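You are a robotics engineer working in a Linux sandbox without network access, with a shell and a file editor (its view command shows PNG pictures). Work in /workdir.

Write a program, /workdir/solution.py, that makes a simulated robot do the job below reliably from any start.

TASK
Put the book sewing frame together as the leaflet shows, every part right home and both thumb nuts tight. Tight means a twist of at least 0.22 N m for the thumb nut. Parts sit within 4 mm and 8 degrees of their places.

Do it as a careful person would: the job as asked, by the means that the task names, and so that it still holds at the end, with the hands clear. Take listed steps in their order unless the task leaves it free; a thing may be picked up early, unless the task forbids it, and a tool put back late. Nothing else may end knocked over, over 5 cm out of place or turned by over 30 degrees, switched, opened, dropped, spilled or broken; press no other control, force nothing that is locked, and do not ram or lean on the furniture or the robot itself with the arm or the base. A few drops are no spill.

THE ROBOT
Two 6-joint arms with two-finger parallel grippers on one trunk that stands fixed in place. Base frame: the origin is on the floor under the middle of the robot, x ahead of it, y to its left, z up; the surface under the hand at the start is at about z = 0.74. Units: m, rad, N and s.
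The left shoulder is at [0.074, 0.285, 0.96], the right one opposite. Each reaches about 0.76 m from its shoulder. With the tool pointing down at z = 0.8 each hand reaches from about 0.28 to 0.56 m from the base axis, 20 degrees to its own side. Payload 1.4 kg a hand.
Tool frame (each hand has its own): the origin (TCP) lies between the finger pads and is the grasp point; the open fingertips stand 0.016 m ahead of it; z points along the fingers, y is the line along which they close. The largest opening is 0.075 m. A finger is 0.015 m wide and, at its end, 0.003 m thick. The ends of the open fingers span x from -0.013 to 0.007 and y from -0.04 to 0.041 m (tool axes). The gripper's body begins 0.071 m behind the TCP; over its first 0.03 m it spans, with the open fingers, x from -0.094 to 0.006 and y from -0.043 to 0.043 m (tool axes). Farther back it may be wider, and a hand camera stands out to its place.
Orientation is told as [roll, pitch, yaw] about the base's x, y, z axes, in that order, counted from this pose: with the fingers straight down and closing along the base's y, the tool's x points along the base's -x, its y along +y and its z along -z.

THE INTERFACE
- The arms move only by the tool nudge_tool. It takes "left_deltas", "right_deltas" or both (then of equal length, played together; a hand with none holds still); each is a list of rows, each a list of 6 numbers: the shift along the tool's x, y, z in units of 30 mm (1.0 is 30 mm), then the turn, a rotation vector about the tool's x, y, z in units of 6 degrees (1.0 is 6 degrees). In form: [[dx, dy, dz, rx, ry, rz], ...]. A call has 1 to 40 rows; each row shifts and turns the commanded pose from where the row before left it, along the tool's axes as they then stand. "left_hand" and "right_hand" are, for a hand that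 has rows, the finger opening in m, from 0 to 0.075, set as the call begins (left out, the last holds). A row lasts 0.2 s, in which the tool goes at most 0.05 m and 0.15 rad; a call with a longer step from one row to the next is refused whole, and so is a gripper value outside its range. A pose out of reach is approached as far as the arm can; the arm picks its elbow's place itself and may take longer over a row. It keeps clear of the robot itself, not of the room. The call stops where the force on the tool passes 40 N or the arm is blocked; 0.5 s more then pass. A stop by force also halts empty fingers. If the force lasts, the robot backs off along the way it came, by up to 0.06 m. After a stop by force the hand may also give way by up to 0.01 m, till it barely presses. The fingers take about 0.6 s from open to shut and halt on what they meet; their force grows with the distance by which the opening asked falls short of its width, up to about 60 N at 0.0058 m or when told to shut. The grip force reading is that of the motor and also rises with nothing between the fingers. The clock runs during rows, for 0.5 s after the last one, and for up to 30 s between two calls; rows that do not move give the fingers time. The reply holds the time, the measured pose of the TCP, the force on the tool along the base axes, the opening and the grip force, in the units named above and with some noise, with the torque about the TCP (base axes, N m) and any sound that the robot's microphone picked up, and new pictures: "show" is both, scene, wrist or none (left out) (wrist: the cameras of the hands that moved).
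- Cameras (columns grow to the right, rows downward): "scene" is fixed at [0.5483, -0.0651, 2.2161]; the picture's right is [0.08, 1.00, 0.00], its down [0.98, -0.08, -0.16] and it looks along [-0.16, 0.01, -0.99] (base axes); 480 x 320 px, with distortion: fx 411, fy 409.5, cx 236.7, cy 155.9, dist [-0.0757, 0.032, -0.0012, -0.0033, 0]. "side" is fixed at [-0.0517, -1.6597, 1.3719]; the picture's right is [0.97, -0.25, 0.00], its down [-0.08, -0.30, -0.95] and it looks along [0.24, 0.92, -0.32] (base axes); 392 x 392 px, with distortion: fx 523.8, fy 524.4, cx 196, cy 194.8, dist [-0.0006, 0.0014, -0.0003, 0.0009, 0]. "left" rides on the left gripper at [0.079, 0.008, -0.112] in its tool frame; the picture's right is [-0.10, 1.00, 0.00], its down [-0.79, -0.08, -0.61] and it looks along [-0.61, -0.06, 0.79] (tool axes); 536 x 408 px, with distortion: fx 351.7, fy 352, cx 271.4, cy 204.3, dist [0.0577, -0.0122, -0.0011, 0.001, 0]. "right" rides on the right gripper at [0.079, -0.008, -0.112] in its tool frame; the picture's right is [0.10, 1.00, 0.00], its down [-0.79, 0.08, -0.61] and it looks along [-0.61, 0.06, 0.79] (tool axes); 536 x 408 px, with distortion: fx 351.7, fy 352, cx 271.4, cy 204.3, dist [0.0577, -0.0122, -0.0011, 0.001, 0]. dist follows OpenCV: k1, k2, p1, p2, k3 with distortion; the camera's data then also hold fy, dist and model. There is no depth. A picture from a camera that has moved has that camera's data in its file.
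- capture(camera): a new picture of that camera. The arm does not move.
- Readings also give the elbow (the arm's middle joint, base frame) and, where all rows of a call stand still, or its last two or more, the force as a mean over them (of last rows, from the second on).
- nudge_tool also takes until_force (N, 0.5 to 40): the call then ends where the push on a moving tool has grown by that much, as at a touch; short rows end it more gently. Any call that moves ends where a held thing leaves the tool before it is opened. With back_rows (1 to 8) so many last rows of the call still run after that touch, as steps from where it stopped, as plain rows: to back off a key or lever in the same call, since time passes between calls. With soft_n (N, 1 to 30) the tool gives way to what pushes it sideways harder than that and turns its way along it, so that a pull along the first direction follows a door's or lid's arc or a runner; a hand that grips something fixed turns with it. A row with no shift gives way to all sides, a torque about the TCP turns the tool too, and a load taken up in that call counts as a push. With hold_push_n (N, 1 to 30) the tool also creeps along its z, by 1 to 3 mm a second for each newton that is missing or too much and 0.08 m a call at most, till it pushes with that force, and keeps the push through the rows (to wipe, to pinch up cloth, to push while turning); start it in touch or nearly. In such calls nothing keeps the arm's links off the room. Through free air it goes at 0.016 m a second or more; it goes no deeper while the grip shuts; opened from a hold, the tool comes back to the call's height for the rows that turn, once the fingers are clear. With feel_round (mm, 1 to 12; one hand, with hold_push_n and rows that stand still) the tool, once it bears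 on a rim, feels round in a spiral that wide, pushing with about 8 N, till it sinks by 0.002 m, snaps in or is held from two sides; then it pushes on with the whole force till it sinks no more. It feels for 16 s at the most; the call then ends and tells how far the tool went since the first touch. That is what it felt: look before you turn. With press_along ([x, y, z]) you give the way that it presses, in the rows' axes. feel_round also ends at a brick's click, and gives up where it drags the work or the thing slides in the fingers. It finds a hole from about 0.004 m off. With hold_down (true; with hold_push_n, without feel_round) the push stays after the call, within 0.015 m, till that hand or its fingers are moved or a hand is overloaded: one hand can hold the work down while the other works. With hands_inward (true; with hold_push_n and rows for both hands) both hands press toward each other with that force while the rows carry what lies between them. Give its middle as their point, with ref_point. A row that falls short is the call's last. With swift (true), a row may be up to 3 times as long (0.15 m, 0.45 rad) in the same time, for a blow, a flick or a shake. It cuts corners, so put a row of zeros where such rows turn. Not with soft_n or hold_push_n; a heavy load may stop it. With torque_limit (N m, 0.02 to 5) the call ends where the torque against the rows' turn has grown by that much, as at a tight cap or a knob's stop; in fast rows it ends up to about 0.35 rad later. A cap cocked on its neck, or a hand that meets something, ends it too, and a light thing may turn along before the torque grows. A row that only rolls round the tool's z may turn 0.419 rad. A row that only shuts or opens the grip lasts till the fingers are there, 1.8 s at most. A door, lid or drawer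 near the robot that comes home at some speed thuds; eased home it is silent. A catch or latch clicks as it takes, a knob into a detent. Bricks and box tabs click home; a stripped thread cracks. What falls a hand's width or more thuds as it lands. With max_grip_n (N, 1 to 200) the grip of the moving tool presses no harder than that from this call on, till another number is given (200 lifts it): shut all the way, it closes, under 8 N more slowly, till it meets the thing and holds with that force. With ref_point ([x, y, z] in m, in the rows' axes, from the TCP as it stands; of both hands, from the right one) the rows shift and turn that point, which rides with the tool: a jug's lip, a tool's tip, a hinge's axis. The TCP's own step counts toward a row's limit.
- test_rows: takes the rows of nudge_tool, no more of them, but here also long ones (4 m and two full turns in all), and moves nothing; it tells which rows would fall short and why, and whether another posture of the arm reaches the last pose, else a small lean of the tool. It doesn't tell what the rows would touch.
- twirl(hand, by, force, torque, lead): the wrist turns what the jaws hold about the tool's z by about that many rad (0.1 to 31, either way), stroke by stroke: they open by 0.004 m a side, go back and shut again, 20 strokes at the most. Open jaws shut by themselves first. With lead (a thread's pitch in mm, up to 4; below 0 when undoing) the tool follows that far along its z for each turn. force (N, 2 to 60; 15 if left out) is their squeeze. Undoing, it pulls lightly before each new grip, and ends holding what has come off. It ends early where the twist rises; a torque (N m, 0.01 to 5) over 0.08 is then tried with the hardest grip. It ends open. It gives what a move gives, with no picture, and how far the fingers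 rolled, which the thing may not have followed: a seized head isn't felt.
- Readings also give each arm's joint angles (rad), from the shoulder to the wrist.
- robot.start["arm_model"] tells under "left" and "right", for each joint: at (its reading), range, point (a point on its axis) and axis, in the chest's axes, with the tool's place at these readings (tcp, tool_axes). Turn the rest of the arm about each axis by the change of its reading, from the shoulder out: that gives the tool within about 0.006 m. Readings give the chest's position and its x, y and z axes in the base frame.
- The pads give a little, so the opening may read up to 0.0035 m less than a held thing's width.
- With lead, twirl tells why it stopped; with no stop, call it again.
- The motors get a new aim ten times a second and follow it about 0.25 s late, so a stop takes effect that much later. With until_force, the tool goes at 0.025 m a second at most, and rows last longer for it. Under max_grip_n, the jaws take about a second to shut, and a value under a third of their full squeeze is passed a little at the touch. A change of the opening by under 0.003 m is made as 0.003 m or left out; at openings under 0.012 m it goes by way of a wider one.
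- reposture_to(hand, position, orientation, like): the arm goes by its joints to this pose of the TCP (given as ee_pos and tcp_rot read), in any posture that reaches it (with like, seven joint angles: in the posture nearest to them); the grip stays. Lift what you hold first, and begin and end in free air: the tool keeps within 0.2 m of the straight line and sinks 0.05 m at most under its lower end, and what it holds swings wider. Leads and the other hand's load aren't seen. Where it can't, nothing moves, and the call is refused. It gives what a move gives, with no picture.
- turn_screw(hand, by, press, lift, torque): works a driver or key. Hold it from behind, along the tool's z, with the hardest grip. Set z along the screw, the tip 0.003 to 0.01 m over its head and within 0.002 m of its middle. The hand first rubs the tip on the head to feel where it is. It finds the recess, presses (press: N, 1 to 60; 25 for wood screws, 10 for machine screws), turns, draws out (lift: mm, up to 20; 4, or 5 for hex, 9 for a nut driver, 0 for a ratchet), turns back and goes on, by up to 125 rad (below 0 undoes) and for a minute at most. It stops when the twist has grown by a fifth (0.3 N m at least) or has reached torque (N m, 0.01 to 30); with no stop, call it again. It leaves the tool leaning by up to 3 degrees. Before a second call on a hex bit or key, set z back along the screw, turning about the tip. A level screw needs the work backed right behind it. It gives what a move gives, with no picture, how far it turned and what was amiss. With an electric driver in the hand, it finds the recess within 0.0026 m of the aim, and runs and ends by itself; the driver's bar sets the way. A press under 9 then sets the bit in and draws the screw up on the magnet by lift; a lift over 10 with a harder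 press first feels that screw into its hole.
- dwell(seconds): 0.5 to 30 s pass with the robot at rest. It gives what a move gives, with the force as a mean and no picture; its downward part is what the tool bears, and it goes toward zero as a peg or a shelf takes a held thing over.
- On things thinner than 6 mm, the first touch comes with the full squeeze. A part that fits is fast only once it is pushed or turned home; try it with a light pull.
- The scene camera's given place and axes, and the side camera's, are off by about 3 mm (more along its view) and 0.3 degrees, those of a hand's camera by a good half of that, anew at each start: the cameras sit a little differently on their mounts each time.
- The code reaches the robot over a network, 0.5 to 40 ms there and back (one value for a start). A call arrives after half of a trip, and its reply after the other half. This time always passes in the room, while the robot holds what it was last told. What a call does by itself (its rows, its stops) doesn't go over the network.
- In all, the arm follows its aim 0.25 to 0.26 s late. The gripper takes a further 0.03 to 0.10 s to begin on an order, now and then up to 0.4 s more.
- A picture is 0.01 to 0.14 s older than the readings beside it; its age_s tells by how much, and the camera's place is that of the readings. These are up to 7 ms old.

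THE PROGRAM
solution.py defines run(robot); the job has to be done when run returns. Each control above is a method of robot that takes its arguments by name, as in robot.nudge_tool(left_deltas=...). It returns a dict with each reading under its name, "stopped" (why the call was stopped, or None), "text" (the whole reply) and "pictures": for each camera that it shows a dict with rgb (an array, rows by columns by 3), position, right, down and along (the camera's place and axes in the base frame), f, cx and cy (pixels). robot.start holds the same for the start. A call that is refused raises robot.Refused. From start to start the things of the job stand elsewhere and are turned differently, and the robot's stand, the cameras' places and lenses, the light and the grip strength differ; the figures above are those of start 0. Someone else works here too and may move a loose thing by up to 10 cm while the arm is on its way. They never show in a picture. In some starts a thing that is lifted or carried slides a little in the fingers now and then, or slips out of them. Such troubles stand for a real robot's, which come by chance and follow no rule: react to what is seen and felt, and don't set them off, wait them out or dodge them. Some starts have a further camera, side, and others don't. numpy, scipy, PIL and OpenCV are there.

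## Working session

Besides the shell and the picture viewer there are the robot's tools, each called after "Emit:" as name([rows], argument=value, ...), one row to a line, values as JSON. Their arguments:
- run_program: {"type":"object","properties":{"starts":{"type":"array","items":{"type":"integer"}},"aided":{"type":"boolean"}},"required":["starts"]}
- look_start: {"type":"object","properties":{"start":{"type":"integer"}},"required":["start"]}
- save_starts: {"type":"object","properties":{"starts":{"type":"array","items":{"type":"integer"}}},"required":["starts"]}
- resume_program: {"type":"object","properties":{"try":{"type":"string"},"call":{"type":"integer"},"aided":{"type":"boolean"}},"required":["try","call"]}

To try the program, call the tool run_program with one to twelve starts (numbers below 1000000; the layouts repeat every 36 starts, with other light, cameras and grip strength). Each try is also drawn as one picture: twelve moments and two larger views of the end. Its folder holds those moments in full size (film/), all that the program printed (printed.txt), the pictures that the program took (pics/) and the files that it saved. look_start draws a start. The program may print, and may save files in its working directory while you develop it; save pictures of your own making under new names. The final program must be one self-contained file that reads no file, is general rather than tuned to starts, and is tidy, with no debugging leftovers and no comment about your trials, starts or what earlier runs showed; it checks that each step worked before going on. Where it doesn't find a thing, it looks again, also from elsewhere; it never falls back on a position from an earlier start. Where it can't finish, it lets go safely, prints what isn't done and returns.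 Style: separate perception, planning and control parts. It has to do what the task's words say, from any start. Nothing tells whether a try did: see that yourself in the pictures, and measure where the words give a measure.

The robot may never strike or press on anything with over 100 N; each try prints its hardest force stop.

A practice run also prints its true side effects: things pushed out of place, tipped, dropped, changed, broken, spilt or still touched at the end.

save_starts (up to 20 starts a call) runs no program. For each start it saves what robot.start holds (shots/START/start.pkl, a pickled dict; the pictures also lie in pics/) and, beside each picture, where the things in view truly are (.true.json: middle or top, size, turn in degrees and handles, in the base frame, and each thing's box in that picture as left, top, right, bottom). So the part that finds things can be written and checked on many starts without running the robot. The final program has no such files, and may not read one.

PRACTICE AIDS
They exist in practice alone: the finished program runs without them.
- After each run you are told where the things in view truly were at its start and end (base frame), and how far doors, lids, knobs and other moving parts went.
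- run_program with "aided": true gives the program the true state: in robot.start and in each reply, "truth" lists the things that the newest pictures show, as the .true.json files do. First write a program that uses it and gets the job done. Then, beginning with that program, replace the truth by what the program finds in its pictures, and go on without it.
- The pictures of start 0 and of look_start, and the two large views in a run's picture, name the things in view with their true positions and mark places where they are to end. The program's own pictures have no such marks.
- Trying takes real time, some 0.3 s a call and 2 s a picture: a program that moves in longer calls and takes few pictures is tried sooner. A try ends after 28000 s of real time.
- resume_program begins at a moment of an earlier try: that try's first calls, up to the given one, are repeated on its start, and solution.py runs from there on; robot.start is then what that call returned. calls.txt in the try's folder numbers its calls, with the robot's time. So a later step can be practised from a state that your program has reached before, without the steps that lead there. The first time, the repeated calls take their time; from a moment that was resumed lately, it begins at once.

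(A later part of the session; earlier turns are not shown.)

```bash
cd /workdir && cat /tmp/ms.txt | cut -c1-200 | head -60; ps aux | grep -c mock
```

```text
0 OK 10s [0. 0.] 0.0 [ 0.4 -0.1] anR0.2 anR0.3 anL0.4 anL0.4 upL0.2 ~ upR0.1 ~ ~ ~ coR0.2 ~ ~ coL0.4 crR0.4 nuL0.4 [l 0.2 179] nuR0.2 [r 0.0 222] haR-0.3 haR-0.4 haL-0.3 haL-0.4
1 OK 16s [-0.12 -0.03] -0.0 [0.39 0.11] haR0.2> haR0.2> nuL0.1> haL0.4w56(4.8)> haL0.1> crL0.2> anL0.3 anR0.5 anR0.4 anL0.3 upL0.5 ~ upR0.5 ~ ~ coR0.5 ~ coL0.2 crL0.2 ~ nuL0.7 [l 0.0 222] nuL0.5 ~ [r 
2 OK 13s [-0.06  0.  ] 0.0 [ 0.39 -0.01] haR0.8w22(6.7)> haR0.6> haL0.8(3.6)> crR0.2> anR0.4 anR0.3 anL0.2 anL0.3 upL0.2 upR0.4 ~ ~ coR0.2 ~ coL0.2 crL0.5 nuL0.2 [l 0.0 222] nuR0.2 [r 0.0 222] haR-0.3
3 OK 10s [0. 0.] 0.0 [0.44 0.16] haR0.3> haL0.4(3.2)> anL0.2 anL0.7 anR0.6 anL0.3 upL0.4 upR0.5 ~ ~ coR0.6 ~ coL0.2 crL0.4 nuL-0.1 [l 0.0 229] nuL0.7 [l 0.5 136] haR-0.5 haL-0.3 haL-0.6 ~ ~ haL-0.5
4 OK 8s [0. 0.] 0.0 [0.5  0.02] haL0.2(3.6)> haL0.7> anL0.5 anR0.6 anR0.5 anL0.4 upL0.4 upR0.5 ~ coR0.6 ~ coL0.5 crL0.7 nuL0.5 [l 0.5 143] nuR0.6 [r 0.5 122] haR-0.1 haL-0.4 haL-0.1 haL-0.5
5 OK 12s [-0.09  0.  ] -0.0 [0.39 0.03] haR0.4(3.9)> haL0.7> crR0.2> anL0.4 anR0.3 anR0.3 anL0.3 upL0.4 upR0.4 ~ ~ coR0.4 ~ coL0.2 crL0.4 nuL0.1 [l 0.0 222] nuR0.4 [r 0.2 215] haR-0.5 haR-0.4 haL0.4 h
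6 OK 20s [-0.18  0.  ] 0.0 [0.39 0.07] nuR0.1> haR0.2> haL0.4w22(4.6) ~> haL0.4> crL0.2> anL0.6 anR0.4 anR0.3 anL0.3 upL0.4 upR0.2 ~ ~ ~ ~ ~ coR0.4 ~ ~ ~ coL0.2 crL0.4 nuL0.7 [l 0.0 222] nuR0.4 [r 0.2
7 OK 16s [-0.12  0.  ] 0.0 [ 0.38 -0.01] haR0.2> haL0.2> haL-0.1> crR-0.4> ~ anL0.5 anL0.3 anR0.2 anR0.3 upR0.1 ~ upL0.2 ~ ~ ~ coL0.2 ~ ~ coR0.2 crR0.4 nuR0.4 [r 0.0 222] nuL0.7 [l 0.0 229] haL-0.5 ha
8 OK 27s [-0.15  0.03] 0.2 [0.47 0.18] haR0.5> nuL0.1> haL0.6w56(6.0)> haL0.3> crL0.6> anL0.7 anL0.3 anL0.8 anR0.7 upR0.7 upL0.6 ~ coL0.4 ~ coR0.7 crL0.6 nuL0.6 [l 0.5 107] nuL0.4 [l 0.0 222] haL-0.4 
9 OK 16s [0. 0.] -0.0 [0.4  0.07] haR-0.6w22(5.4)> ~ haL0.1> haL0.2> anL0.2 anR0.1 anR0.2 anL0.1 ~ upL0.1 ~ upR0.1 ~ ~ coR0.4 ~ ~ coL0.2 crL0.4 nuL-0.1 [l 0.0 222] nuR0.4 [r 0.2 179] haR-0.1 haR-0.4 h
10 OK 20s [-0.12  0.  ] 0.0 [ 0.4 -0. ] haR0.0> haL0.1> haL0.1> crR0.3> anL0.6 anR0.3 anR0.3 anL0.3 upL0.4 upR0.6 coR0.4 coL0.4 crR0.4 ~ nuL0.4 [l 0.2 208] nuR0.2 [r 0.0 222] haR-0.5 haL-0.4 haL-0.3 h
11 OK 29s [-0.12  0.  ] -0.0 [0.4  0.09] haR0.1> haR0.2> nuR0.4> haL0.2> haL0.2> crL0.2> anL0.4 anR0.5 anR0.3 anL0.5 upL0.7 upR0.4 coR0.4 coL0.6 crL0.4 nuL0.2 [l 0.0 229] nuR0.4 [r 0.2 201] haR-0.4 ~ 
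12 OK 25s [-0.06  0.  ] -0.3 [0.4  0.02] haR0.7> haR0.7> haL0.5> anL0.4 anR0.3 anR0.3 anL0.3 upL0.2 ~ upR0.1 ~ ~ ~ ~ coR0.2 ~ ~ coL0.2 crL0.4 nuL0.2 [l 0.0 222] nuL0.7 [r 0.0 222] haR-0.5 haR-0.5 haL0
13 OK 12s [-0.06 -0.09] -0.2 [0.39 0.09] haR0.4> anL0.2 anR0.4 anR0.3 anL0.3 upL0.6 upR0.1 ~ ~ ~ coR0.4 ~ coL0.4 crL0.3 nuL0.1 [l 0.0 222] nuR0.4 [r 0.2 186] haL-0.6 haR-0.5 haL-0.5 haL-0.5
14 OK 18s [-0.06  0.  ] -0.3 [0.41 0.04] haR0.8w22(6.4)> haR0.6w56(5.3)> haL0.6w22(6.8)> crL0.2> anL0.4 anR0.4 anR0.3 anL0.3 upL0.6 upR0.4 ~ coR0.4 ~ coL0.4 crL0.4 nuL0.7 [l 0.0 222] nuR0.4 [r 0.2 172
15 OK 21s [-0.15 -0.06] -0.2 [0.4  0.02] haR0.7w22(5.5)> nuR0.1> haL0.4> crL0.4> ~ anL0.5 anR0.3 anR0.3 anL0.3 upL0.5 upR0.4 ~ coR0.2 ~ coL0.2 crL0.4 nuL0.7 [l 0.0 222] nuR0.2 ~ [r 0.0 222] haR-0.4 ha
16 OK 17s [0. 0.] 0.0 [ 0.43 -0.01] haL0.1> anR0.3 anR0.3 anL0.4 anL0.3 upL0.1 ~ ~ upR0.2 ~ coR0.4 ~ coL0.4 crR0.6 nuR0.7 [l 0.2 193] nuL0.7 [r 0.2 201] haR-0.3 haR0.5 haL-0.4 haL-0.2
17 OK 21s [-0.09 -0.03] 0.0 [0.47 0.05] haR0.3(3.6)> haL0.2> haL0.7w22(5.6)> crL0.2> anL0.6 anL0.3 anR0.5 anR0.5 upR0.5 upL0.5 ~ coL0.4 ~ coR0.6 crL0.6 nuR0.6 [r 0.5 122] nuL0.4 [l 0.2 193] haR-0.3 ha
18 OK 21s [-0.12  0.  ] -0.2 [ 0.4  -0.03] haR0.2> haL0.6> crR0.3> ~ anR0.5 anR0.3 anL0.3 anL0.3 upL0.2 upR0.2 ~ ~ ~ coR0.2 ~ ~ coL0.4 crR0.4 nuL-0.5 ~ [l 0.0 222] nuR0.1 [r 0.0 229] haR-0.6 haR-0.6 h
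19 OK 23s [-0.09  0.03] -0.0 [0.4  0.06] haR0.2> crL0.2> anL0.4 anR0.2 anR0.2 anL0.3 upL0.1 ~ upR0.1 ~ ~ ~ coR0.2 ~ ~ coL0.2 crL0.4 nuL0.5 [l 0.0 222] nuL0.7 [r 0.0 222] haR-0.5 haR0.4 haL0.2> haL-0.4
20 OK 21s [-0.15  0.  ] -0.0 [ 0.41 -0.  ] haR0.6w56(5.4)> haR0.4> haL-0.0> haL0.8> ~ crL0.4> anL0.7 anR0.2 anR0.3 anL0.3 upL0.4 upR0.4 coR0.4 coL0.2 crL0.5 nuL0.2 [l 0.0 222] nuR0.4 [r 0.2 208] haR-0
21 OK 17s [-0.09 -0.03] 0.0 [0.4  0.04] haL0.2> crL0.2> anL0.4 anR0.4 anR0.3 anL0.4 upL0.7 upR0.2 ~ coR0.2 ~ ~ coL0.4 crR0.6 ~ nuL0.2 [l 0.0 222] nuR0.2 [r 0.0 222] haR-0.3 haR0.6 haL-0.5 haL-0.5
22 OK 22s [0. 0.] -0.0 [0.42 0.02] haR0.2> haR-0.1> anL0.2 anR0.3 anR0.3 anL0.3 upL0.1 ~ upR0.1 ~ ~ ~ coR0.4 ~ ~ coL0.2 crL0.5 nuL-0.5 [l 0.0 222] nuR-0.4 [r 0.2 201] haR-0.4 haR-0.4 haL-0.3 haL-0.5
23 OK 28s [0. 0.] 0.0 [0.42 0.09] haR0.3> haR0.5> ~ haL0.2> haL0.2> anL0.2 anL0.7 anR0.4 anL0.2 upL0.1 ~ ~ ~ upR0.2 ~ ~ coR0.4 ~ ~ coL0.4 crL0.4 nuL0.4 [l 0.2 208] nuL0.6 [r 0.2 172] haR-0.5 haL-0.6 h
24 OK 10s [-0.09 -0.06] 0.3 [0.42 0.05] anL0.4 anR0.5 anR0.4 anL0.3 upL0.4 upR0.7 coR0.4 coL0.4 crR0.6 nuL0.6 [l 0.2 186] nuR0.4 [r 0.2 208] haR-0.3 haR-0.5 haL-0.5 haL-0.4
25 OK 22s [-0.09  0.  ] 0.0 [ 0.38 -0.04] crR0.2> anL0.5 anL0.3 anR0.2 anR0.2 upR0.1 ~ upL0.1 ~ coL0.2 ~ coR0.2 crR0.4 nuR0.1 [r 0.0 229] nuR0.6 [l 0.0 222] haL-0.3 haL-0.6 haR-0.2 haR0.3> haR-0.5
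26 OK 26s [-0.06  0.  ] 0.0 [ 0.39 -0.08] haR-0.4> haL-0.2> haL0.2> crL0.2> anR0.2 anR0.3 anL0.4 anL0.3 upL0.2 upR0.1 ~ ~ coR0.2 ~ coL0.4 crR0.4 nuL-0.4 [l 0.2 208] nuR-0.0 [r 0.0 229] haR-0.4 haR-0.4
27 OK 20s [-0.09 -0.09] -0.0 [0.41 0.03] haR0.2> haL0.2> haL0.5> crR0.4> anL0.3 anR0.4 anR0.4 anL0.3 upL0.6 upR0.6 coR0.4 coL0.4 crL0.6 ~ ~ nuL0.2 [l 0.0 222] nuR0.4 [r 0.0 222] haR-0.2 haR-0.2 haL-0.
28 OK 18s [-0.18  0.  ] 0.3 [0.38 0.03] nuR0.1> haL0.6w56(6.0)> crR0.2> anL0.6 anR0.2 anR0.3 anL0.3 upL0.5 upR0.4 coR0.2 coL0.2 crR0.5 nuL0.1 [l 0.0 222] nuR0.2 ~ [r 0.0 222] haR0.4w56(5.5)> haR-0.5 h
29 OK 14s [0. 0.] -0.0 [0.44 0.09] haL0.5> ~ haL-0.0> anL0.2 anR0.6 anR0.5 anL0.3 upL0.2 upR0.4 ~ ~ coR0.5 ~ coL0.2 crL0.4 nuL0.6 [l 0.0 222] nuR0.5 [r 0.5 150] haR-0.5 haR-0.3 haL-0.4 haL-0.6
30 OK 15s [0. 0.] -0.0 [0.43 0.05] haR0.0w56(4.8)> anL0.2 anR0.4 anR0.3 anL0.2 upL0.1 ~ ~ upR0.1 ~ ~ coR0.4 ~ coL0.4 crR0.7 nuL0.4 ~ [l 0.2 208] nuL0.7 [r 0.2 186] haR0.5 haR-0.5 haL-0.3 haL-0.1
31 OK 17s [-0.18 -0.03] 0.2 [ 0.38 -0.03] haL0.2> haL0.1w22(4.5)> haL0.7w22(4.9)> crR0.2> anL0.6 anR0.3 anR0.3 anL0.3 upL0.2 upR0.5 ~ coR0.2 coL0.2 crR0.3 nuL0.2 [l 0.0 222] nuR0.1 ~ [r 0.0 222] haR-0
32 OK 17s [-0.12  0.  ] -0.0 [0.38 0.01] haR0.3(4.1)> ~ haL0.2> crR0.2> anR0.6 anR0.3 anL0.2 anL0.3 upL0.1 ~ ~ upR0.2 ~ coR0.2 ~ coL0.2 crR0.5 nuL0.2 [l 0.0 229] nuR0.2 [r 0.0 222] haR-0.6 haR-0.5 haL
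33 OK 16s [-0.15 -0.03] 0.0 [0.37 0.01] nuR0.1> haL0.0> crL0.2> anL0.5 anR0.2 anR0.3 anL0.3 upL0.1 ~ upR0.5 ~ coR0.2 coL0.2 crL0.4 nuL0.4 [l 0.0 229] nuR0.2 [r 0.0 222] haR-0.4 ~ haR-0.3 haL-0.4 haL-0
34 OK 11s [-0.06 -0.03] -0.2 [0.41 0.07] haR0.2> anL0.3 anR0.4 anR0.3 anL0.3 upL0.2 upR0.1 ~ ~ ~ coR0.4 ~ ~ coL0.2 crR0.6 nuL0.1 [l 0.0 222] nuR0.4 [r 0.2 215] haR-0.2 haR-0.5 haL-0.6 haL-0.4
35 OK 12s [-0.12 -0.03] 0.2 [0.41 0.  ] crR0.4> anR0.6 anR0.3 anL0.2 anL0.3 upL0.1 ~ upR0.4 ~ coR0.4 coL0.2 crR0.5 nuL0.4 [l 0.0 229] nuR0.7 [r 0.2 208] haR-0.5 haR-0.5 ~ ~ haL-0.3 haL0.4
1
```

```bash
cd /workdir && cat src/g_bench.py
```

```text
# ------------------------------------------------------------------------------------------------------
# Finding things on the table
# ------------------------------------------------------------------------------------------------------

TABLE_LEVEL = 0.74
FURNITURE = ("bed", "stand")
HALF_TURN = pose(axes=rot_z(math.pi))
LEAFLET, LEAFLET_LEAN = Shape(ANY, 1000).box((0, 0, 160), (4, 420, 330)), pose(axes=rot_y(35 * DEG))

# What makes wood and red things stand out from the table in log(red, green, blue), even in a coarse picture.
HUES = {WOOD: (2, -1, 0), WALNUT: (1, -1, 0), RED: (1.2, -1, 0)}

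# Each material's log(red / green) and log(blue / green) from close by, and how much they vary.
TINTS = {WOOD: ((0.29, -0.38), (0.14, 0.2)), WALNUT: ((0.33, -0.23), (0.15, 0.16)), BRASS: ((0.3, -1.0), (0.25, 0.55)),
         TEAL: ((-0.37, 0.05), (0.2, 0.14)), RED: ((0.85, -0.12), (0.38, 0.2)), BLACK: ((0.02, 0), (0.17, 0.17))}

# How far a part may be off in its seat, in its own axes, and may shift in the fingers at a touch, in the tool's.
SEATED_PLAY = {"anchor": spread((0.5, 0.5, 0.1), (2, 0.3, 1.5)), "upright": spread((0.4, 0.4, 0.1), (0.2, 0.2, 1)),
               "collar": spread((0.3, 0.3, 0.1), 0), "crossbar": spread((0.5, 0.5, 0.1), (0.2, 0.1, 0.2)),
               "nut": spread((0.3, 0.3, 0.1), (1, 1, 15)), "hanger": spread((0.5, 0.5, 0.1), (0.5, 0.5, 2))}
SWAY = {"upright": spread(0, (1, 1, 0.5)), "crossbar": spread((1.5, 0, 0), (1, 0, 0.5))}
IN_HAND_PLAY = spread((0.3, 0.05, 0.3), (0.1, 1.5, 0.1))


def resting(kind, tilt, spin=0):
    """A thing's pose as it lies on the plane z = 0."""
    axes = rot_x(tilt * DEG) @ rot_z(spin * DEG)
    return pose(-(KINDS[kind].shape.surface @ axes[2]).min() * Z, axes)


def level_frame(thing):
    """The base's axes at a thing's middle, in the thing's own frame."""
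    return pose(thing.shape.middle, thing.pose()[:3, :3].T)


def middle_of(thing):
    return apply(thing.pose(), thing.shape.middle)


def sight_range(shape):
    return 0.38 + 2 * shape.radius


def hull(pixels):
    return cv2.convexHull(np.asarray(pixels, np.float32).reshape(-1, 2))[:, 0]


def centroid(polygon):
    moments = cv2.moments(polygon)
    return np.array([moments["m10"], moments["m01"]]) / moments["m00"] if moments["m00"] > 1 else polygon.mean(0)


def overlap(a, b):
    shared = cv2.intersectConvexConvex(a, b)[0]
    return shared / max(cv2.contourArea(a) + cv2.contourArea(b) - shared, 1e-6)


def on_level(picture, pixels, level):
    lens = picture.camera.pose()
    rays = picture.rays(pixels) @ lens[:3, :3].T
    return lens[:3, 3] + rays * ((level - lens[2, 3]) / np.minimum(rays[:, 2:], -0.05))


def silhouette(picture, seen):
    """The outline of points in the camera's axes, cut off at the picture's border."""
    return hull(np.clip(picture.project(seen), 0, picture.size - 1))


class Bench:
    """The things on the table, as far as the pictures have shown them."""

    # The share of a thing's edges that has to be found in a picture: at first, and at the least.
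    CLEAR_MATCH, FAIR_MATCH = 0.67, 0.55

    def __init__(self, world, arms, eyes):
        self.world, self.arms, self.eyes = world, arms, eyes
        self.things = {kind: [Node(world, kind, spec.shape) for _ in range(spec.count)] for kind, spec in KINDS.items()}
        self.bed = self.things["bed"][0]
        self.level, self.outline, self.leaflet = TABLE_LEVEL, None, None
        self.unread = self.things["bed"] + self.things["stand"]
        self.demand = self.CLEAR_MATCH

    def knows(self, thing):
        return thing in self.world.things

    def lose(self, thing):
        if self.knows(thing):
            self.world.hand_over(thing, None)
            self.world.things.remove(thing)

    def take_up(self, part, arm, grip):
        """Notes that a part is in a hand, whose fingers have centred it between them."""
        self.world.hand_over(part, arm.hand)
        arm.held, arm.hold, tool = part, grip, inverse(part.local)
        self.world.loosen(part, spread((0.6, 3, 0.6), 0 if grip.stretch else 8), tool)
        self.world.loosen(part, spread(0, (2.5, 2.5, 2.5 if part.pose()[2, 2] > 0.9 else 7)), pose(tool[:3, 3]))
        points = (np.outer(grip.stretch, Z) if grip.stretch else np.array(grip.holds)) * MM
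        if len(grip.lines) == 1:
            points = np.vstack([points, points[0] + 0.02 * np.cross(Z, grip.lines[0])])
        rows = np.hstack([np.tile(tool[:3, 1], (len(points), 1)), np.cross(points, tool[:3, 1])])
        self.world.constrain(part, arm.hand, rows, -apply(part.local, points)[:, 1], 0.25 * MM)

    def missing(self):
        """The kinds of which something has yet to be found."""
        waiting = [kind for kind, _ in stand_load(1)] if self.unread else []
        return [kind for kind, things in self.things.items() if kind not in waiting and not all(map(self.knows, things))]

    def inset(self, points):
        """How far points lie inside the table's outline."""
        inward = unit(np.roll(self.outline, -1, 0) - self.outline) @ [[0, 1], [-1, 0]]
        return (points[..., :2] @ inward.T - (self.outline * inward).sum(1)).min(-1)

    def floor(self, point):
        """The level of what lies under a point."""
        for thing in filter(self.knows, self.things["bed"] + self.things["stand"]):
            top = thing.shape.solids[0].half
            if (abs(apply(inverse(thing.pose()), point)) < top)[:2].all():
                return self.level + 2 * top[2]
        return self.level

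    def overlook(self):
        """Finds the table and the large things with the scene camera. Returns places where something else lies."""
        picture = self.eyes.take("scene")
        if self.outline is None:
            self._find_table(picture)
        for kind in ("bed", "stand", "crossbar"):
            for thing in self._discover(picture, kind, np.inf):
                self.world.loosen(thing, spread((3, 3, 0), (0, 0, 1.2)))
        return [place for _, place in self._blobs(picture, "nut")]

    def look(self, arm):
        """Takes a picture with a hand camera. Tells for each thing whether it was found; None if out of view."""
        picture = self.eyes.take(arm.side)
        eye = picture.camera.pose()[:3, 3]
        near = [thing for thing in self.world.things if norm(middle_of(thing) - eye) < sight_range(thing.shape)]
        seen = {thing: self._follow(picture, thing) for thing in sorted(near, key=lambda thing: -thing.shape.radius)}
        for thing in filter(seen.get, self.unread[:]):
            (self._read_bed if thing is self.bed else self._read_stand)(picture, thing)
        for kind in self.missing():
            seen.update((thing, True) for thing in self._discover(picture, kind, sight_range(KINDS[kind].shape)))
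        return seen

    def _follow(self, picture, thing):
        """Corrects the world by a thing's edges, with a wider search where they do not fit. Tells whether it was found."""
        match = self.eyes.fit(picture, thing).best()
        if match is None:
            return None
        if match.share < 0.75:
            kept = self.world.covariance.copy()
            self._unsettle(thing)
            self.world.loosen(picture.camera.parent, spread(1.5, 0.4) * (not picture.placed))
            wider = self.eyes.fit(picture, thing).best(least=25)
            demand = self.CLEAR_MATCH if thing.parent is None and thing.name not in FURNITURE else self.FAIR_MATCH
            if wider and wider.share > max(demand, match.share + 0.1) and wider.score > match.score + 8:
                match = wider
            else:
                self.world.covariance = kept
        if match.share > 0.5:
            self.world.absorb(thing, picture.camera, match)
            picture.placed |= match.count > 60 and thing.parent is not picture.camera.parent
        return bool(match.share > 0.5)

    def _unsettle(self, thing):
        """Allows that a thing has slid on the table or in the fingers, or that it has swayed in its seat."""
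        if thing.parent is None:
            self.world.loosen(thing, spread((6, 6, 0), (0, 0, min(10, 0.4 / thing.shape.radius))), level_frame(thing))
        elif thing.parent.shape is None:
            self.world.loosen(thing, spread((5, 0.3, 8), (0.5, 10, 0.5)), inverse(thing.local))
        else:
            self.world.loosen(thing, SEATED_PLAY[thing.name])
            self.sway((thing, thing.parent), 1.2)

    def sway(self, things, degrees):
        """Allows that the uprights or the crossbar among these things have tipped about the tenons."""
        for thing in things:
            if thing.name in SWAY and thing.parent and thing.parent.shape:
                up, level = thing.pose()[2, :3], thing.pose()[2, 3]
                self.world.loosen(thing, SWAY[thing.name] * degrees ** 2, pose((self.level + 0.02 - level) * up))

    def _find_table(self, picture):
        """Finds the outline of the green table top and the leaflet that stands on it."""
        green = picture.logs(1) @ np.float32([-0.7, 1, -0.3])
        green = cv2.morphologyEx((green > 0.5 * np.percentile(green, 88)).astype(np.uint8), cv2.MORPH_OPEN, np.ones((3, 3)))
        contours = cv2.findContours(green, cv2.RETR_EXTERNAL, cv2.CHAIN_APPROX_SIMPLE)[0]
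        self.outline = hull(on_level(picture, max(contours, key=cv2.contourArea), self.level)[:, :2]).astype(float)
        blue = cv2.dilate(picture.logs(1)[..., 2], np.ones((3, 3)))
        paper = (1 - green) * np.clip((blue - np.median(blue[green > 0])) / 0.4, 0, 1)
        looks = cv2.GaussianBlur(np.dstack([paper, green]).astype(np.float32), (0, 0), 1.5)
        face = [(0.7 * z, y, z) for y in np.linspace(-0.195, 0.195, 7) for z in (0.012, 0.07, 0.14, 0.22)]
        around = [(-0.012, y, 0) for y in np.linspace(-0.2, 0.2, 7)] + [(0.004, y, 0) for y in (-0.24, -0.225, 0.225, 0.24)]
        chance, back = np.random.default_rng(0), inverse(picture.camera.pose())
        best, scope = np.array([[0.7, 0, 0]]), np.array([0.3, 0.5, 0.9])
        for count in (20000, 200, 100, 50):
            tries = (best + scope * chance.uniform(-1, 1, (count, len(best), 3))).reshape(-1, 3)
            poses = pose(tries * [1, 1, 0] + self.level * Z, rot_z(tries[:, 2]))
            values = sample(looks, picture.project(apply(back @ poses, np.array(face + around))))
            scores = values[:, :len(face), 0].mean(1) + values[:, len(face):, 1].mean(1)
            order = np.argsort(-scores * (self.inset(apply(poses, 0.1 * X)) > 0))
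            best, scope, self.leaflet = tries[order[:30]], scope / 6, poses[order[0]]

    def _read_bed(self, picture, bed):
        """Finds out along which side of the bed its slots are."""
        plain, bed.shape, scores = bed.shape, bed_shape(), []
        for _ in range(2):
            match = self.eyes.fit(picture, bed).best()
            scores.append(match.score if match else 0)
            self.world.relabel(bed, HALF_TURN)
        if scores[1] > scores[0]:
            self.world.relabel(bed, HALF_TURN)
        if abs(scores[0] - scores[1]) > 20:
            self.unread.remove(bed)
        else:
            bed.shape = plain

    def _read_stand(self, picture, stand):
        """Finds out which way round a stand is, and so where its parts are."""
        def load(turn, outer):
            parts = []
            for kind, local in stand_load(outer):
                parts.append(next(part for part in self.things[kind] if not self.knows(part)))
                self.world.put(parts[-1], stand, turn @ local, SEATED_PLAY[kind] + spread((0.5, 0.5, 0), 0))
            return parts

        options = []
        for form in itertools.product(KINDS["stand"].symmetries, (1, -1)):
            parts = load(*form)
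            matches = [self.eyes.fit(picture, part).best() for part in parts]
            options.append((sum(match.share for match in matches if match), form))
            for part in parts:
                self.lose(part)
                part.local = np.eye(4)
        (second, _), (best, form) = sorted(options, key=lambda option: option[0])[-2:]
        if best > max(1.5, second + 0.7):
            self.unread.remove(stand)
            self.world.relabel(stand, form[0])
            stand.shape = stand_shape(form[1])
            for part in load(np.eye(4), form[1]):
                self._follow(picture, part)

    def _unexplained(self, picture, known):
        """A mask of where a picture shows the table, or things on it that are not among the known ones."""
        back = inverse(picture.camera.pose())
        grid = np.stack(np.meshgrid(*(np.arange(2, size, 4) for size in picture.size)), -1)
        places = on_level(picture, grid, self.level + 0.01)
        free = self.inset(places) > -0.025
        if picture.camera.name in self.arms:
            free &= ~LEAFLET.hides(*(apply(inverse(self.leaflet @ LEAFLET_LEAN), p) for p in (inverse(back)[:3, 3], places)), 0.008)
        mask = cv2.resize(free.reshape(grid.shape[:2]).astype(np.uint8), picture.size.tolist()) * (1 - picture.covered)
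        for seen in (apply(back @ thing.pose(), thing.shape.surface) for thing in known):
            if (seen[:, 2] > 0.02).any():
                outline = np.round(hull(picture.project(seen[seen[:, 2] > 0.02]))).astype(np.int32)
                cv2.polylines(cv2.fillConvexPoly(mask, outline, 0), [outline], True, 0, 3)
        return mask

    def _regions(self, picture, material):
        """Masks of where a material shows, from generous ones to strict ones."""
        if picture.camera.name not in self.arms:
            mask, hue = self._unexplained(picture, self.world.things), picture.logs(1) @ np.float32(HUES[material])
            return [mask * (hue > level) for level in np.linspace(*np.percentile(hue[mask > 0], [40, 100]), 14)[2:-1]]
        alike = [thing for thing in self.world.things if material in (WOOD, WALNUT) or thing.name not in FURNITURE]
        mask, logs, (tint, scope) = self._unexplained(picture, alike), picture.logs(1.5), TINTS[material]
        strangeness = norm((logs[..., ::2] - logs[..., 1:2] - tint) / scope)
        return [mask * (strangeness < level) for level in np.linspace(1.1, 0.6, 6)]

    def _blobs(self, picture, kind):
        """Outlines and places of the patches that have a kind's colour and about its size, the boldest first."""
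        spec, back, blobs = KINDS[kind], inverse(picture.camera.pose()), []
        sides = np.sort(np.ptp(spec.shape.surface, axis=0))
        least = np.min([np.sort(np.ptp(apply(resting(kind, *rest), spec.shape.patch)[:, :2], axis=0)) for rest in spec.rests], 0)
        for region in self._regions(picture, spec.shape.kind):
            for contour in cv2.findContours(region, cv2.RETR_LIST, cv2.CHAIN_APPROX_SIMPLE)[0]:
                area, outline = -cv2.contourArea(contour, True), hull(contour)
                if area < max(3, 0.6 * cv2.contourArea(outline)):
                    continue
                place = on_level(picture, centroid(outline), self.level + 0.027 + sides[0] / 2)[0]
                place = on_level(picture, centroid(outline), self.floor(place) + sides[0] / 2)[0]
                scale = picture.focal[0] / apply(back, place)[2]
                length = max(cv2.minAreaRect(outline)[1]) / scale
                if 0.4 * least.prod() < area / scale ** 2 < 2 * sides[1:].prod() and 0.65 * least[1] < length < 1.6 * sides[2]:
                    same = next((b for b in blobs if norm(b[0][1] - place) < 0.4 * sides[1:].mean()), None)
                    if same is None:
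                        blobs.append(same := [])
                    same.append((outline, place))
        return [same[len(same) // 2] for same in sorted(blobs, key=len, reverse=True)[:8]]

    def _guesses(self, picture, kind, outline, place, former):
        """The resting poses in which a thing would fill a patch's outline, turned as little as may be from the former."""
        spec, back, guesses = KINDS[kind], inverse(picture.camera.pose()), [(0, None)]
        above = on_level(picture, centroid(outline), self.level + 0.035)[0]
        patches = {len(points): points for points in (spec.shape.patch, spec.shape.surface)}.values()
        for rest, floor, patch in itertools.product(spec.rests, {self.level, self.floor(above)}, patches):
            span = math.pi / (spec.turns if rest[0] % 180 == 0 else 1)
            for yaw in heading(former) + np.arange(-span, span, min(0.26, 0.016 / spec.shape.radius)):
                placed = pose(axes=rot_z(yaw)) @ resting(kind, *rest)
                middle = apply(placed, patch).mean(0)
                placed[:3, 3] += [*(place - middle)[:2], floor]
                for _ in range(3):
                    drawn = silhouette(picture, apply(back @ placed, patch))
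                    wanted, got = on_level(picture, [centroid(outline), centroid(drawn)], floor + middle[2])
                    placed[:3, 3] += wanted - got
                if floor in (self.level, self.floor(apply(placed, spec.shape.middle))):
                    guesses.append((overlap(drawn, outline), placed))
        enough = max(0.4, max(share for share, _ in guesses) - 0.012 / spec.shape.radius - 0.02)
        return [placed for share, placed in guesses if share >= enough]

    def _discover(self, picture, kind, within):
        """Fits the missing things of a kind to the patches of a picture, and returns those that were found."""
        lost, found = [thing for thing in self.things[kind] if not self.knows(thing)], []
        for outline, place in self._blobs(picture, kind) if lost else ():
            thing = min(lost, key=lambda thing: norm(middle_of(thing) - place), default=None)
            fresh = all(norm(middle_of(other) - place) > 0.5 * other.shape.radius for other in found)
            whole = picture.shows(picture.rays(outline + 3 * unit(outline - centroid(outline))), 0).all()
            near = norm(place - picture.camera.pose()[:3, 3]) < within
            if thing and fresh and whole and near and self._identify(picture, thing, outline, place):
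                lost.remove(thing)
                found.append(thing)
        return found

    def _identify(self, picture, thing, outline, place):
        """Tries to fit a thing to a patch: at rest, or leaning on something where that fits far better."""
        def suppose(placed, covariance):
            self.world.put(thing, None, placed, spread(0, (0, 0, 2 * (thing.name == "hanger"))))
            self.world.loosen(thing, covariance, level_frame(thing))
            return self.eyes.fit(picture, thing)

        def in_view(placed):
            return self.eyes.unhidden(picture, apply(placed, thing.shape.surface), (thing,)).mean() > 0.8

        def sunk(placed):
            points = apply(placed, thing.shape.surface)
            return ((points[:, 2] < self.level - 0.003) & (self.inset(points) > 0.01)).any()

        former, size, close, tries = thing.local, thing.shape.radius, picture.camera.name in self.arms, []
        seed = spread((2 + 15 * size, 2 + 15 * size, 0), (0, 0, min(8, 0.4 / size)))
        guesses = [guess for guess in self._guesses(picture, thing.name, outline, place, former) if not close or in_view(guess)]
        guesses.sort(key=lambda guess: -suppose(guess, seed).promise())
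        for lean in (spread(0, 0), spread((0, 0, 3), (10, 10, 0)))[:1 + (close and thing.name not in FURNITURE)]:
            for guess in guesses[:3]:
                match = suppose(guess, seed + lean).best(least=25)
                if match and match.share > self.demand + 0.08 * lean.any() and not sunk(guess @ from_twist(match.twist)):
                    tries.append((match.score - 0.15 * match.count * lean.any(), guess, lean, match))
        if not tries:
            self.lose(thing)
            thing.local = former
            return False
        _, guess, lean, match = max(tries, key=lambda entry: entry[0])
        suppose(guess, spread((20, 20, 0), (0, 0, 10)) + lean)
        self.world.absorb(thing, picture.camera, match)
        return True
```

```bash
cd /workdir && cat src/p_job.py
```

```text
# ======================================================================================================
# The job
# ======================================================================================================

EASY_TRANSFER = {"anchor": 3, "upright": 3, "collar": 2.5, "crossbar": 2.5, "nut": 2, "hanger": 2.6}


class Job:
    def __init__(self, robot):
        world = World()
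        arms = {side: Arm(robot, world, side) for side in SIDES}
        self.bench = Bench(world, arms, Eyes(robot, world, arms))
        self.hands = Hands(self.bench)
        self.chance = np.random.default_rng(0)
        self.parts, self.filled, self.tight = {}, [], []
        self.site, self.handle = None, None

    def build(self):
        self.persist(self.survey)
        self.persist(self.lay_out)
        for seat in sorted(SEATS, key=lambda seat: seat != self.handle):
            self.persist(self.fit, seat)
            if seat == self.handle:
                self.persist(self.draw_bed_near)
            if seat.kind == "nut":
                self.persist(self.tighten, seat)

    def persist(self, action, *arguments, tries=10):
        """Repeats an action, putting right what went wrong in between, till it works."""
        trouble = None
        for arm in self.hands.arms:
            arm.shunned = []
        for _ in range(tries):
            try:
                if trouble:
                    self.recover(trouble)
                return action(*arguments)
            except Setback as setback:
                trouble = setback
        raise trouble

    def recover(self, trouble):
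        for arm in self.hands.arms:
            if arm.bound_for is not None and np.isfinite(arm.bound_for).all():
                arm.shunned.append(arm.bound_for)
            arm.bound_for = None
            if arm.held:
                arm.grip(0)
            if arm.held and not arm.spans(arm.hold):
                self.bench.lose(arm.held)
                self.hands.back_off(arm, arm.hold)
            elif arm.held and isinstance(trouble, Awkward):
                self.lay_down(arm)
        if isinstance(trouble, Missing):
            self.check_on(trouble.thing)
        self.find_missing()

    # --- Finding ---

    def survey(self):
        """Finds the bed and the stands, and lets each arm learn from them how far off its readings are."""
        bench = self.bench
        self.overlook()
        if not all(map(bench.knows, bench.things["bed"] + bench.things["stand"])):
            bench.demand = Bench.FAIR_MATCH
            raise Setback("the bed or a stand is not to be seen")
        for arm in self.hands.arms:
            stand = min(bench.things["stand"], key=lambda stand: norm(middle_of(stand) - arm.kinematics.base))
            for thing, distances in ((bench.bed, [0.37, 0.28]), (stand, [0.33])):
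                earlier = []
                for _ in range(6):
                    if distances and self.hands.view(middle_of(thing) + 0.015 * Z, distances[0], earlier, [arm]).get(thing):
                        distances = distances[thing not in bench.unread:]
                if distances:
                    raise Setback(f"the {thing.name} cannot be made out")
        self.find_missing()

    def overlook(self):
        for arm in self.hands.arms:
            self.hands.park(arm)
        return self.bench.overlook()

    def check_on(self, thing):
        """Looks again, from elsewhere, for a thing that did not show, and gives it up for lost if it still does not."""
        seen = self.hands.view(middle_of(thing) + 0.01 * Z, 0.2 + 0.7 * thing.shape.radius, [])
        if not seen.get(thing):
            carried = thing.parent in self.bench.things["stand"] + [self.bench.bed] and not seen.get(thing.parent)
            self.bench.lose(thing.parent if carried else thing)

    def find_missing(self):
        earlier = []
        for place in self.places_to_search() if self.bench.missing() else ():
            if not self.bench.missing():
                break
            self.hands.view(np.array([*place[:2], self.bench.floor(place) + 0.01]), 0.27, earlier)
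        self.bench.demand = Bench.FAIR_MATCH if self.bench.missing() else Bench.CLEAR_MATCH
        if self.bench.missing():
            raise Setback(f"a {self.bench.missing()[0]} cannot be found")

    def places_to_search(self):
        """Where lost things were last, then where the scene camera shows something, then all over the table."""
        bench = self.bench
        last = [middle_of(thing) for thing in itertools.chain(*bench.things.values())
                if not bench.knows(thing) and thing.local[2, 3] > 0 and thing.name not in FURNITURE]
        yield from last * 2
        if not bench.missing():
            return
        for place in self.overlook():
            if all(norm(middle_of(thing) - place) > 0.04 for thing in bench.world.things):
                yield place
        grid = np.array([(x, y, bench.level) for y in (0.1, 0.3, 0.52, -0.1, -0.3, -0.52) for x in (0.3, 0.47, 0.64)])
        grid[:, :2] += self.chance.uniform(-0.035, 0.035, (len(grid), 2))
        yield from sorted(grid, key=lambda place: min((norm(place - other) for other in last), default=0))

    # --- Laying out ---

    def lay_out(self):
        """Chooses a part for each seat, a site for the bed, and the anchor by which to draw it there. Moves loose
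        parts out of the bed's way, and to where they can be taken once the frame stands."""
        bench, bed = self.bench, self.bench.bed.pose()
        for step in STEPS:
            seats = sorted(step, key=lambda seat: (bed @ seat_on_bed(seat))[1, 3])
            self.parts.update(zip(seats, sorted(bench.things[step[0].kind], key=lambda part: middle_of(part)[1])))
        self.site = site = plan_bed(bench, self.parts)
        taken = [(bench.bed.shape, placed) for placed in slide(bed, site, 7)] if norm((bed - site)[:3, 3]) > 0.02 else []
        bar, small = STEPS[3][0], sorted(STEPS[4] + STEPS[5], key=lambda seat: middle_of(self.parts[seat])[1])
        bar_move = self.plan_move(bar, site, taken, [self.parts[seat] for seat in small])
        room_for_bar = [(KINDS["crossbar"].shape, bar_move.goal)] if bar_move else []
        for seat in small:
            self.persist(self.move_aside, seat, site, taken + room_for_bar, tries=6)
        if bar_move:
            self.persist(self.move_aside, bar, site, taken, bar_move.goal, tries=6)
        self.handle = min(STEPS[0], key=lambda seat: self.plan_fit(seat).cost + abs(seat.x) / 40)

    def plan_move(self, seat, bed, taken, movable=(), first_choice=None):
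        """A transfer that brings a seat's part to a better place, or None if it lies well enough."""
        bench, part = self.bench, self.parts[seat]
        used = [self.parts[other] for other in SEATS[:SEATS.index(seat) + 1] if other in self.filled or other.kind != seat.kind]
        future = bodies_of(bench, [part, bench.bed, *used, *movable]) + frame_bodies(bed, seat)
        future += [(BED_BULK, bed)] if len(taken) > 1 else []

        def onward(placed):
            return Pickings(bench, part.name, placed, future).transfer(goals_of(bed, seat), seat.depth * MM).cost

        def trouble(placed):
            return onward(placed) + 0.4 * sum(gaps([(part.shape, placed)], t.shape, t.pose()[None])[0] < 0.015 for t in movable)

        in_the_way = taken and gaps(taken, part.shape, part.pose()[None])[0] < 0.008
        staying = np.inf if in_the_way else min(onward(part.pose()), 100)
        if staying < EASY_TRANSFER[part.name]:
            return None
        move = plan_shift(bench, part, bodies_of(bench, [part, *movable]), taken, trouble, self.chance, first_choice)
        return move if move.arm and min(onward(move.goal), 99) < staying - 0.4 else None

    def move_aside(self, seat, bed, taken, first_choice=None):
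        for _ in range(2):
            move = self.plan_move(seat, bed, taken, first_choice=first_choice)
            if move is None:
                return
            self.hands.pick(self.parts[seat], move)
            self.hands.put_down(move.arm, move.goal)

    def lay_down(self, arm):
        """Lays what a hand holds on a free spot of the table."""
        part = arm.held
        spots = free_spots(self.bench, part.name, bodies_of(self.bench, (part,)), self.chance)[:200]
        goals = (spots[:, None] @ KINDS[part.name].symmetries).reshape(-1, 4, 4)
        planner = self.hands.planner(arm, arm.hold.opening)
        cost, _, goal = plan_placing(planner, inverse(part.local)[None], np.zeros(1), goals, 0.02)
        if np.isinf(cost):
            raise Setback(f"there is no place to lay the {part.name} down")
        self.hands.put_down(arm, goal)

    def draw_bed_near(self):
        bench, bed, anchor, target = self.bench, self.bench.bed, self.parts[self.handle], self.site
        for _ in range(4):
            if norm((bed.pose() - target)[:3, 3]) < 0.02:
                return
            others = bodies_of(bench, (bed, anchor))
            pickings = Pickings(bench, "anchor", anchor.pose(), others + [(bed.shape, bed.pose())])
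            for stage in slide(bed.pose(), target, 4)[:0:-1]:
                move = pickings.transfer((stage @ anchor.local)[None], bodies=others + [(bed.shape, stage)])
                if move.arm:
                    self.hands.drag(anchor, move, stage)
                    break
            else:
                return

    # --- Putting together ---

    def base_of(self, seat):
        """The thing that takes a seat's part, and the seat's pose in its frame."""
        if seat.base == "bed":
            return self.bench.bed, seat_on_bed(seat)
        under = next(other for other in SEATS if other.kind == seat.base and other.x in (seat.x, 0))
        base = self.parts[under]
        ways = seat_on_bed(under) @ KINDS[seat.base].symmetries
        return base, inverse(nearest(ways, inverse(self.bench.bed.pose()) @ base.pose())) @ seat_on_bed(seat)

    def plan_fit(self, seat):
        bench, part = self.bench, self.parts[seat]
        goals = goals_of(bench.bed.pose(), seat)
        return Pickings(bench, seat.kind, part.pose(), bodies_of(bench, (part,))).transfer(goals, seat.depth * MM)

    def take(self, seat, base):
        """Gets a seat's part into a hand: lifted from where it lies, or grasped where it has stuck in its seat."""
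        part = self.parts[seat]
        if part.parent is not base and self.plan_fit(seat).cost > EASY_TRANSFER[seat.kind] + 1:
            self.move_aside(seat, self.bench.bed.pose(), [])
        transfer = self.plan_fit(seat)
        if transfer.arm is None:
            if part.parent is None:
                self.bench.lose(part)
            raise Setback(f"the {seat.kind} cannot be taken where it lies")
        (self.hands.grasp if part.parent is base else self.hands.pick)(part, transfer)
        return transfer.arm

    def fit(self, seat):
        part, (base, seat_pose) = self.parts[seat], self.base_of(seat)
        arm = next((arm for arm in self.hands.arms if arm.held is part), None) or self.take(seat, base)
        self.hands.insert(arm, base, seat_pose, seat.depth * MM)
        self.filled.append(seat)
        for upright in self.bench.things["upright"] if seat.kind == "crossbar" else ():
            self.bench.world.hand_over(upright, part)

    def tighten(self, seat):
        nut, (upright, _) = self.parts[seat], self.base_of(seat)
        cost, *stroke = plan_strokes(self.bench, apply(upright.pose(), NUT_TIGHT * Z), bodies_of(self.bench, (nut,)))
        if np.isinf(cost):
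            raise Setback("a thumb nut cannot be turned where it is")
        self.hands.screw(nut, upright, *stroke)
        self.tight.append(seat)

    def withdraw(self):
        """Lays down whatever a hand still holds, and takes both hands clear of the work."""
        for arm in self.hands.arms:
            for action in [self.lay_down] * 2 + [self.hands.park] * 3:
                with contextlib.suppress(Setback):
                    if arm.held or action == self.hands.park:
                        action(arm)

    def undone(self):
        loose = [f"a {seat.kind} is not fitted" for seat in SEATS if seat not in self.filled]
        return loose + ["a thumb nut is not tight"] * (len(POSTS) - len(self.tight))


def run(robot):
    job = Job(robot)
    try:
        job.build()
    except Setback as setback:
        print(f"Not finished, because {setback}:", "; ".join(dict.fromkeys(job.undone())))
    finally:
        job.withdraw()
```

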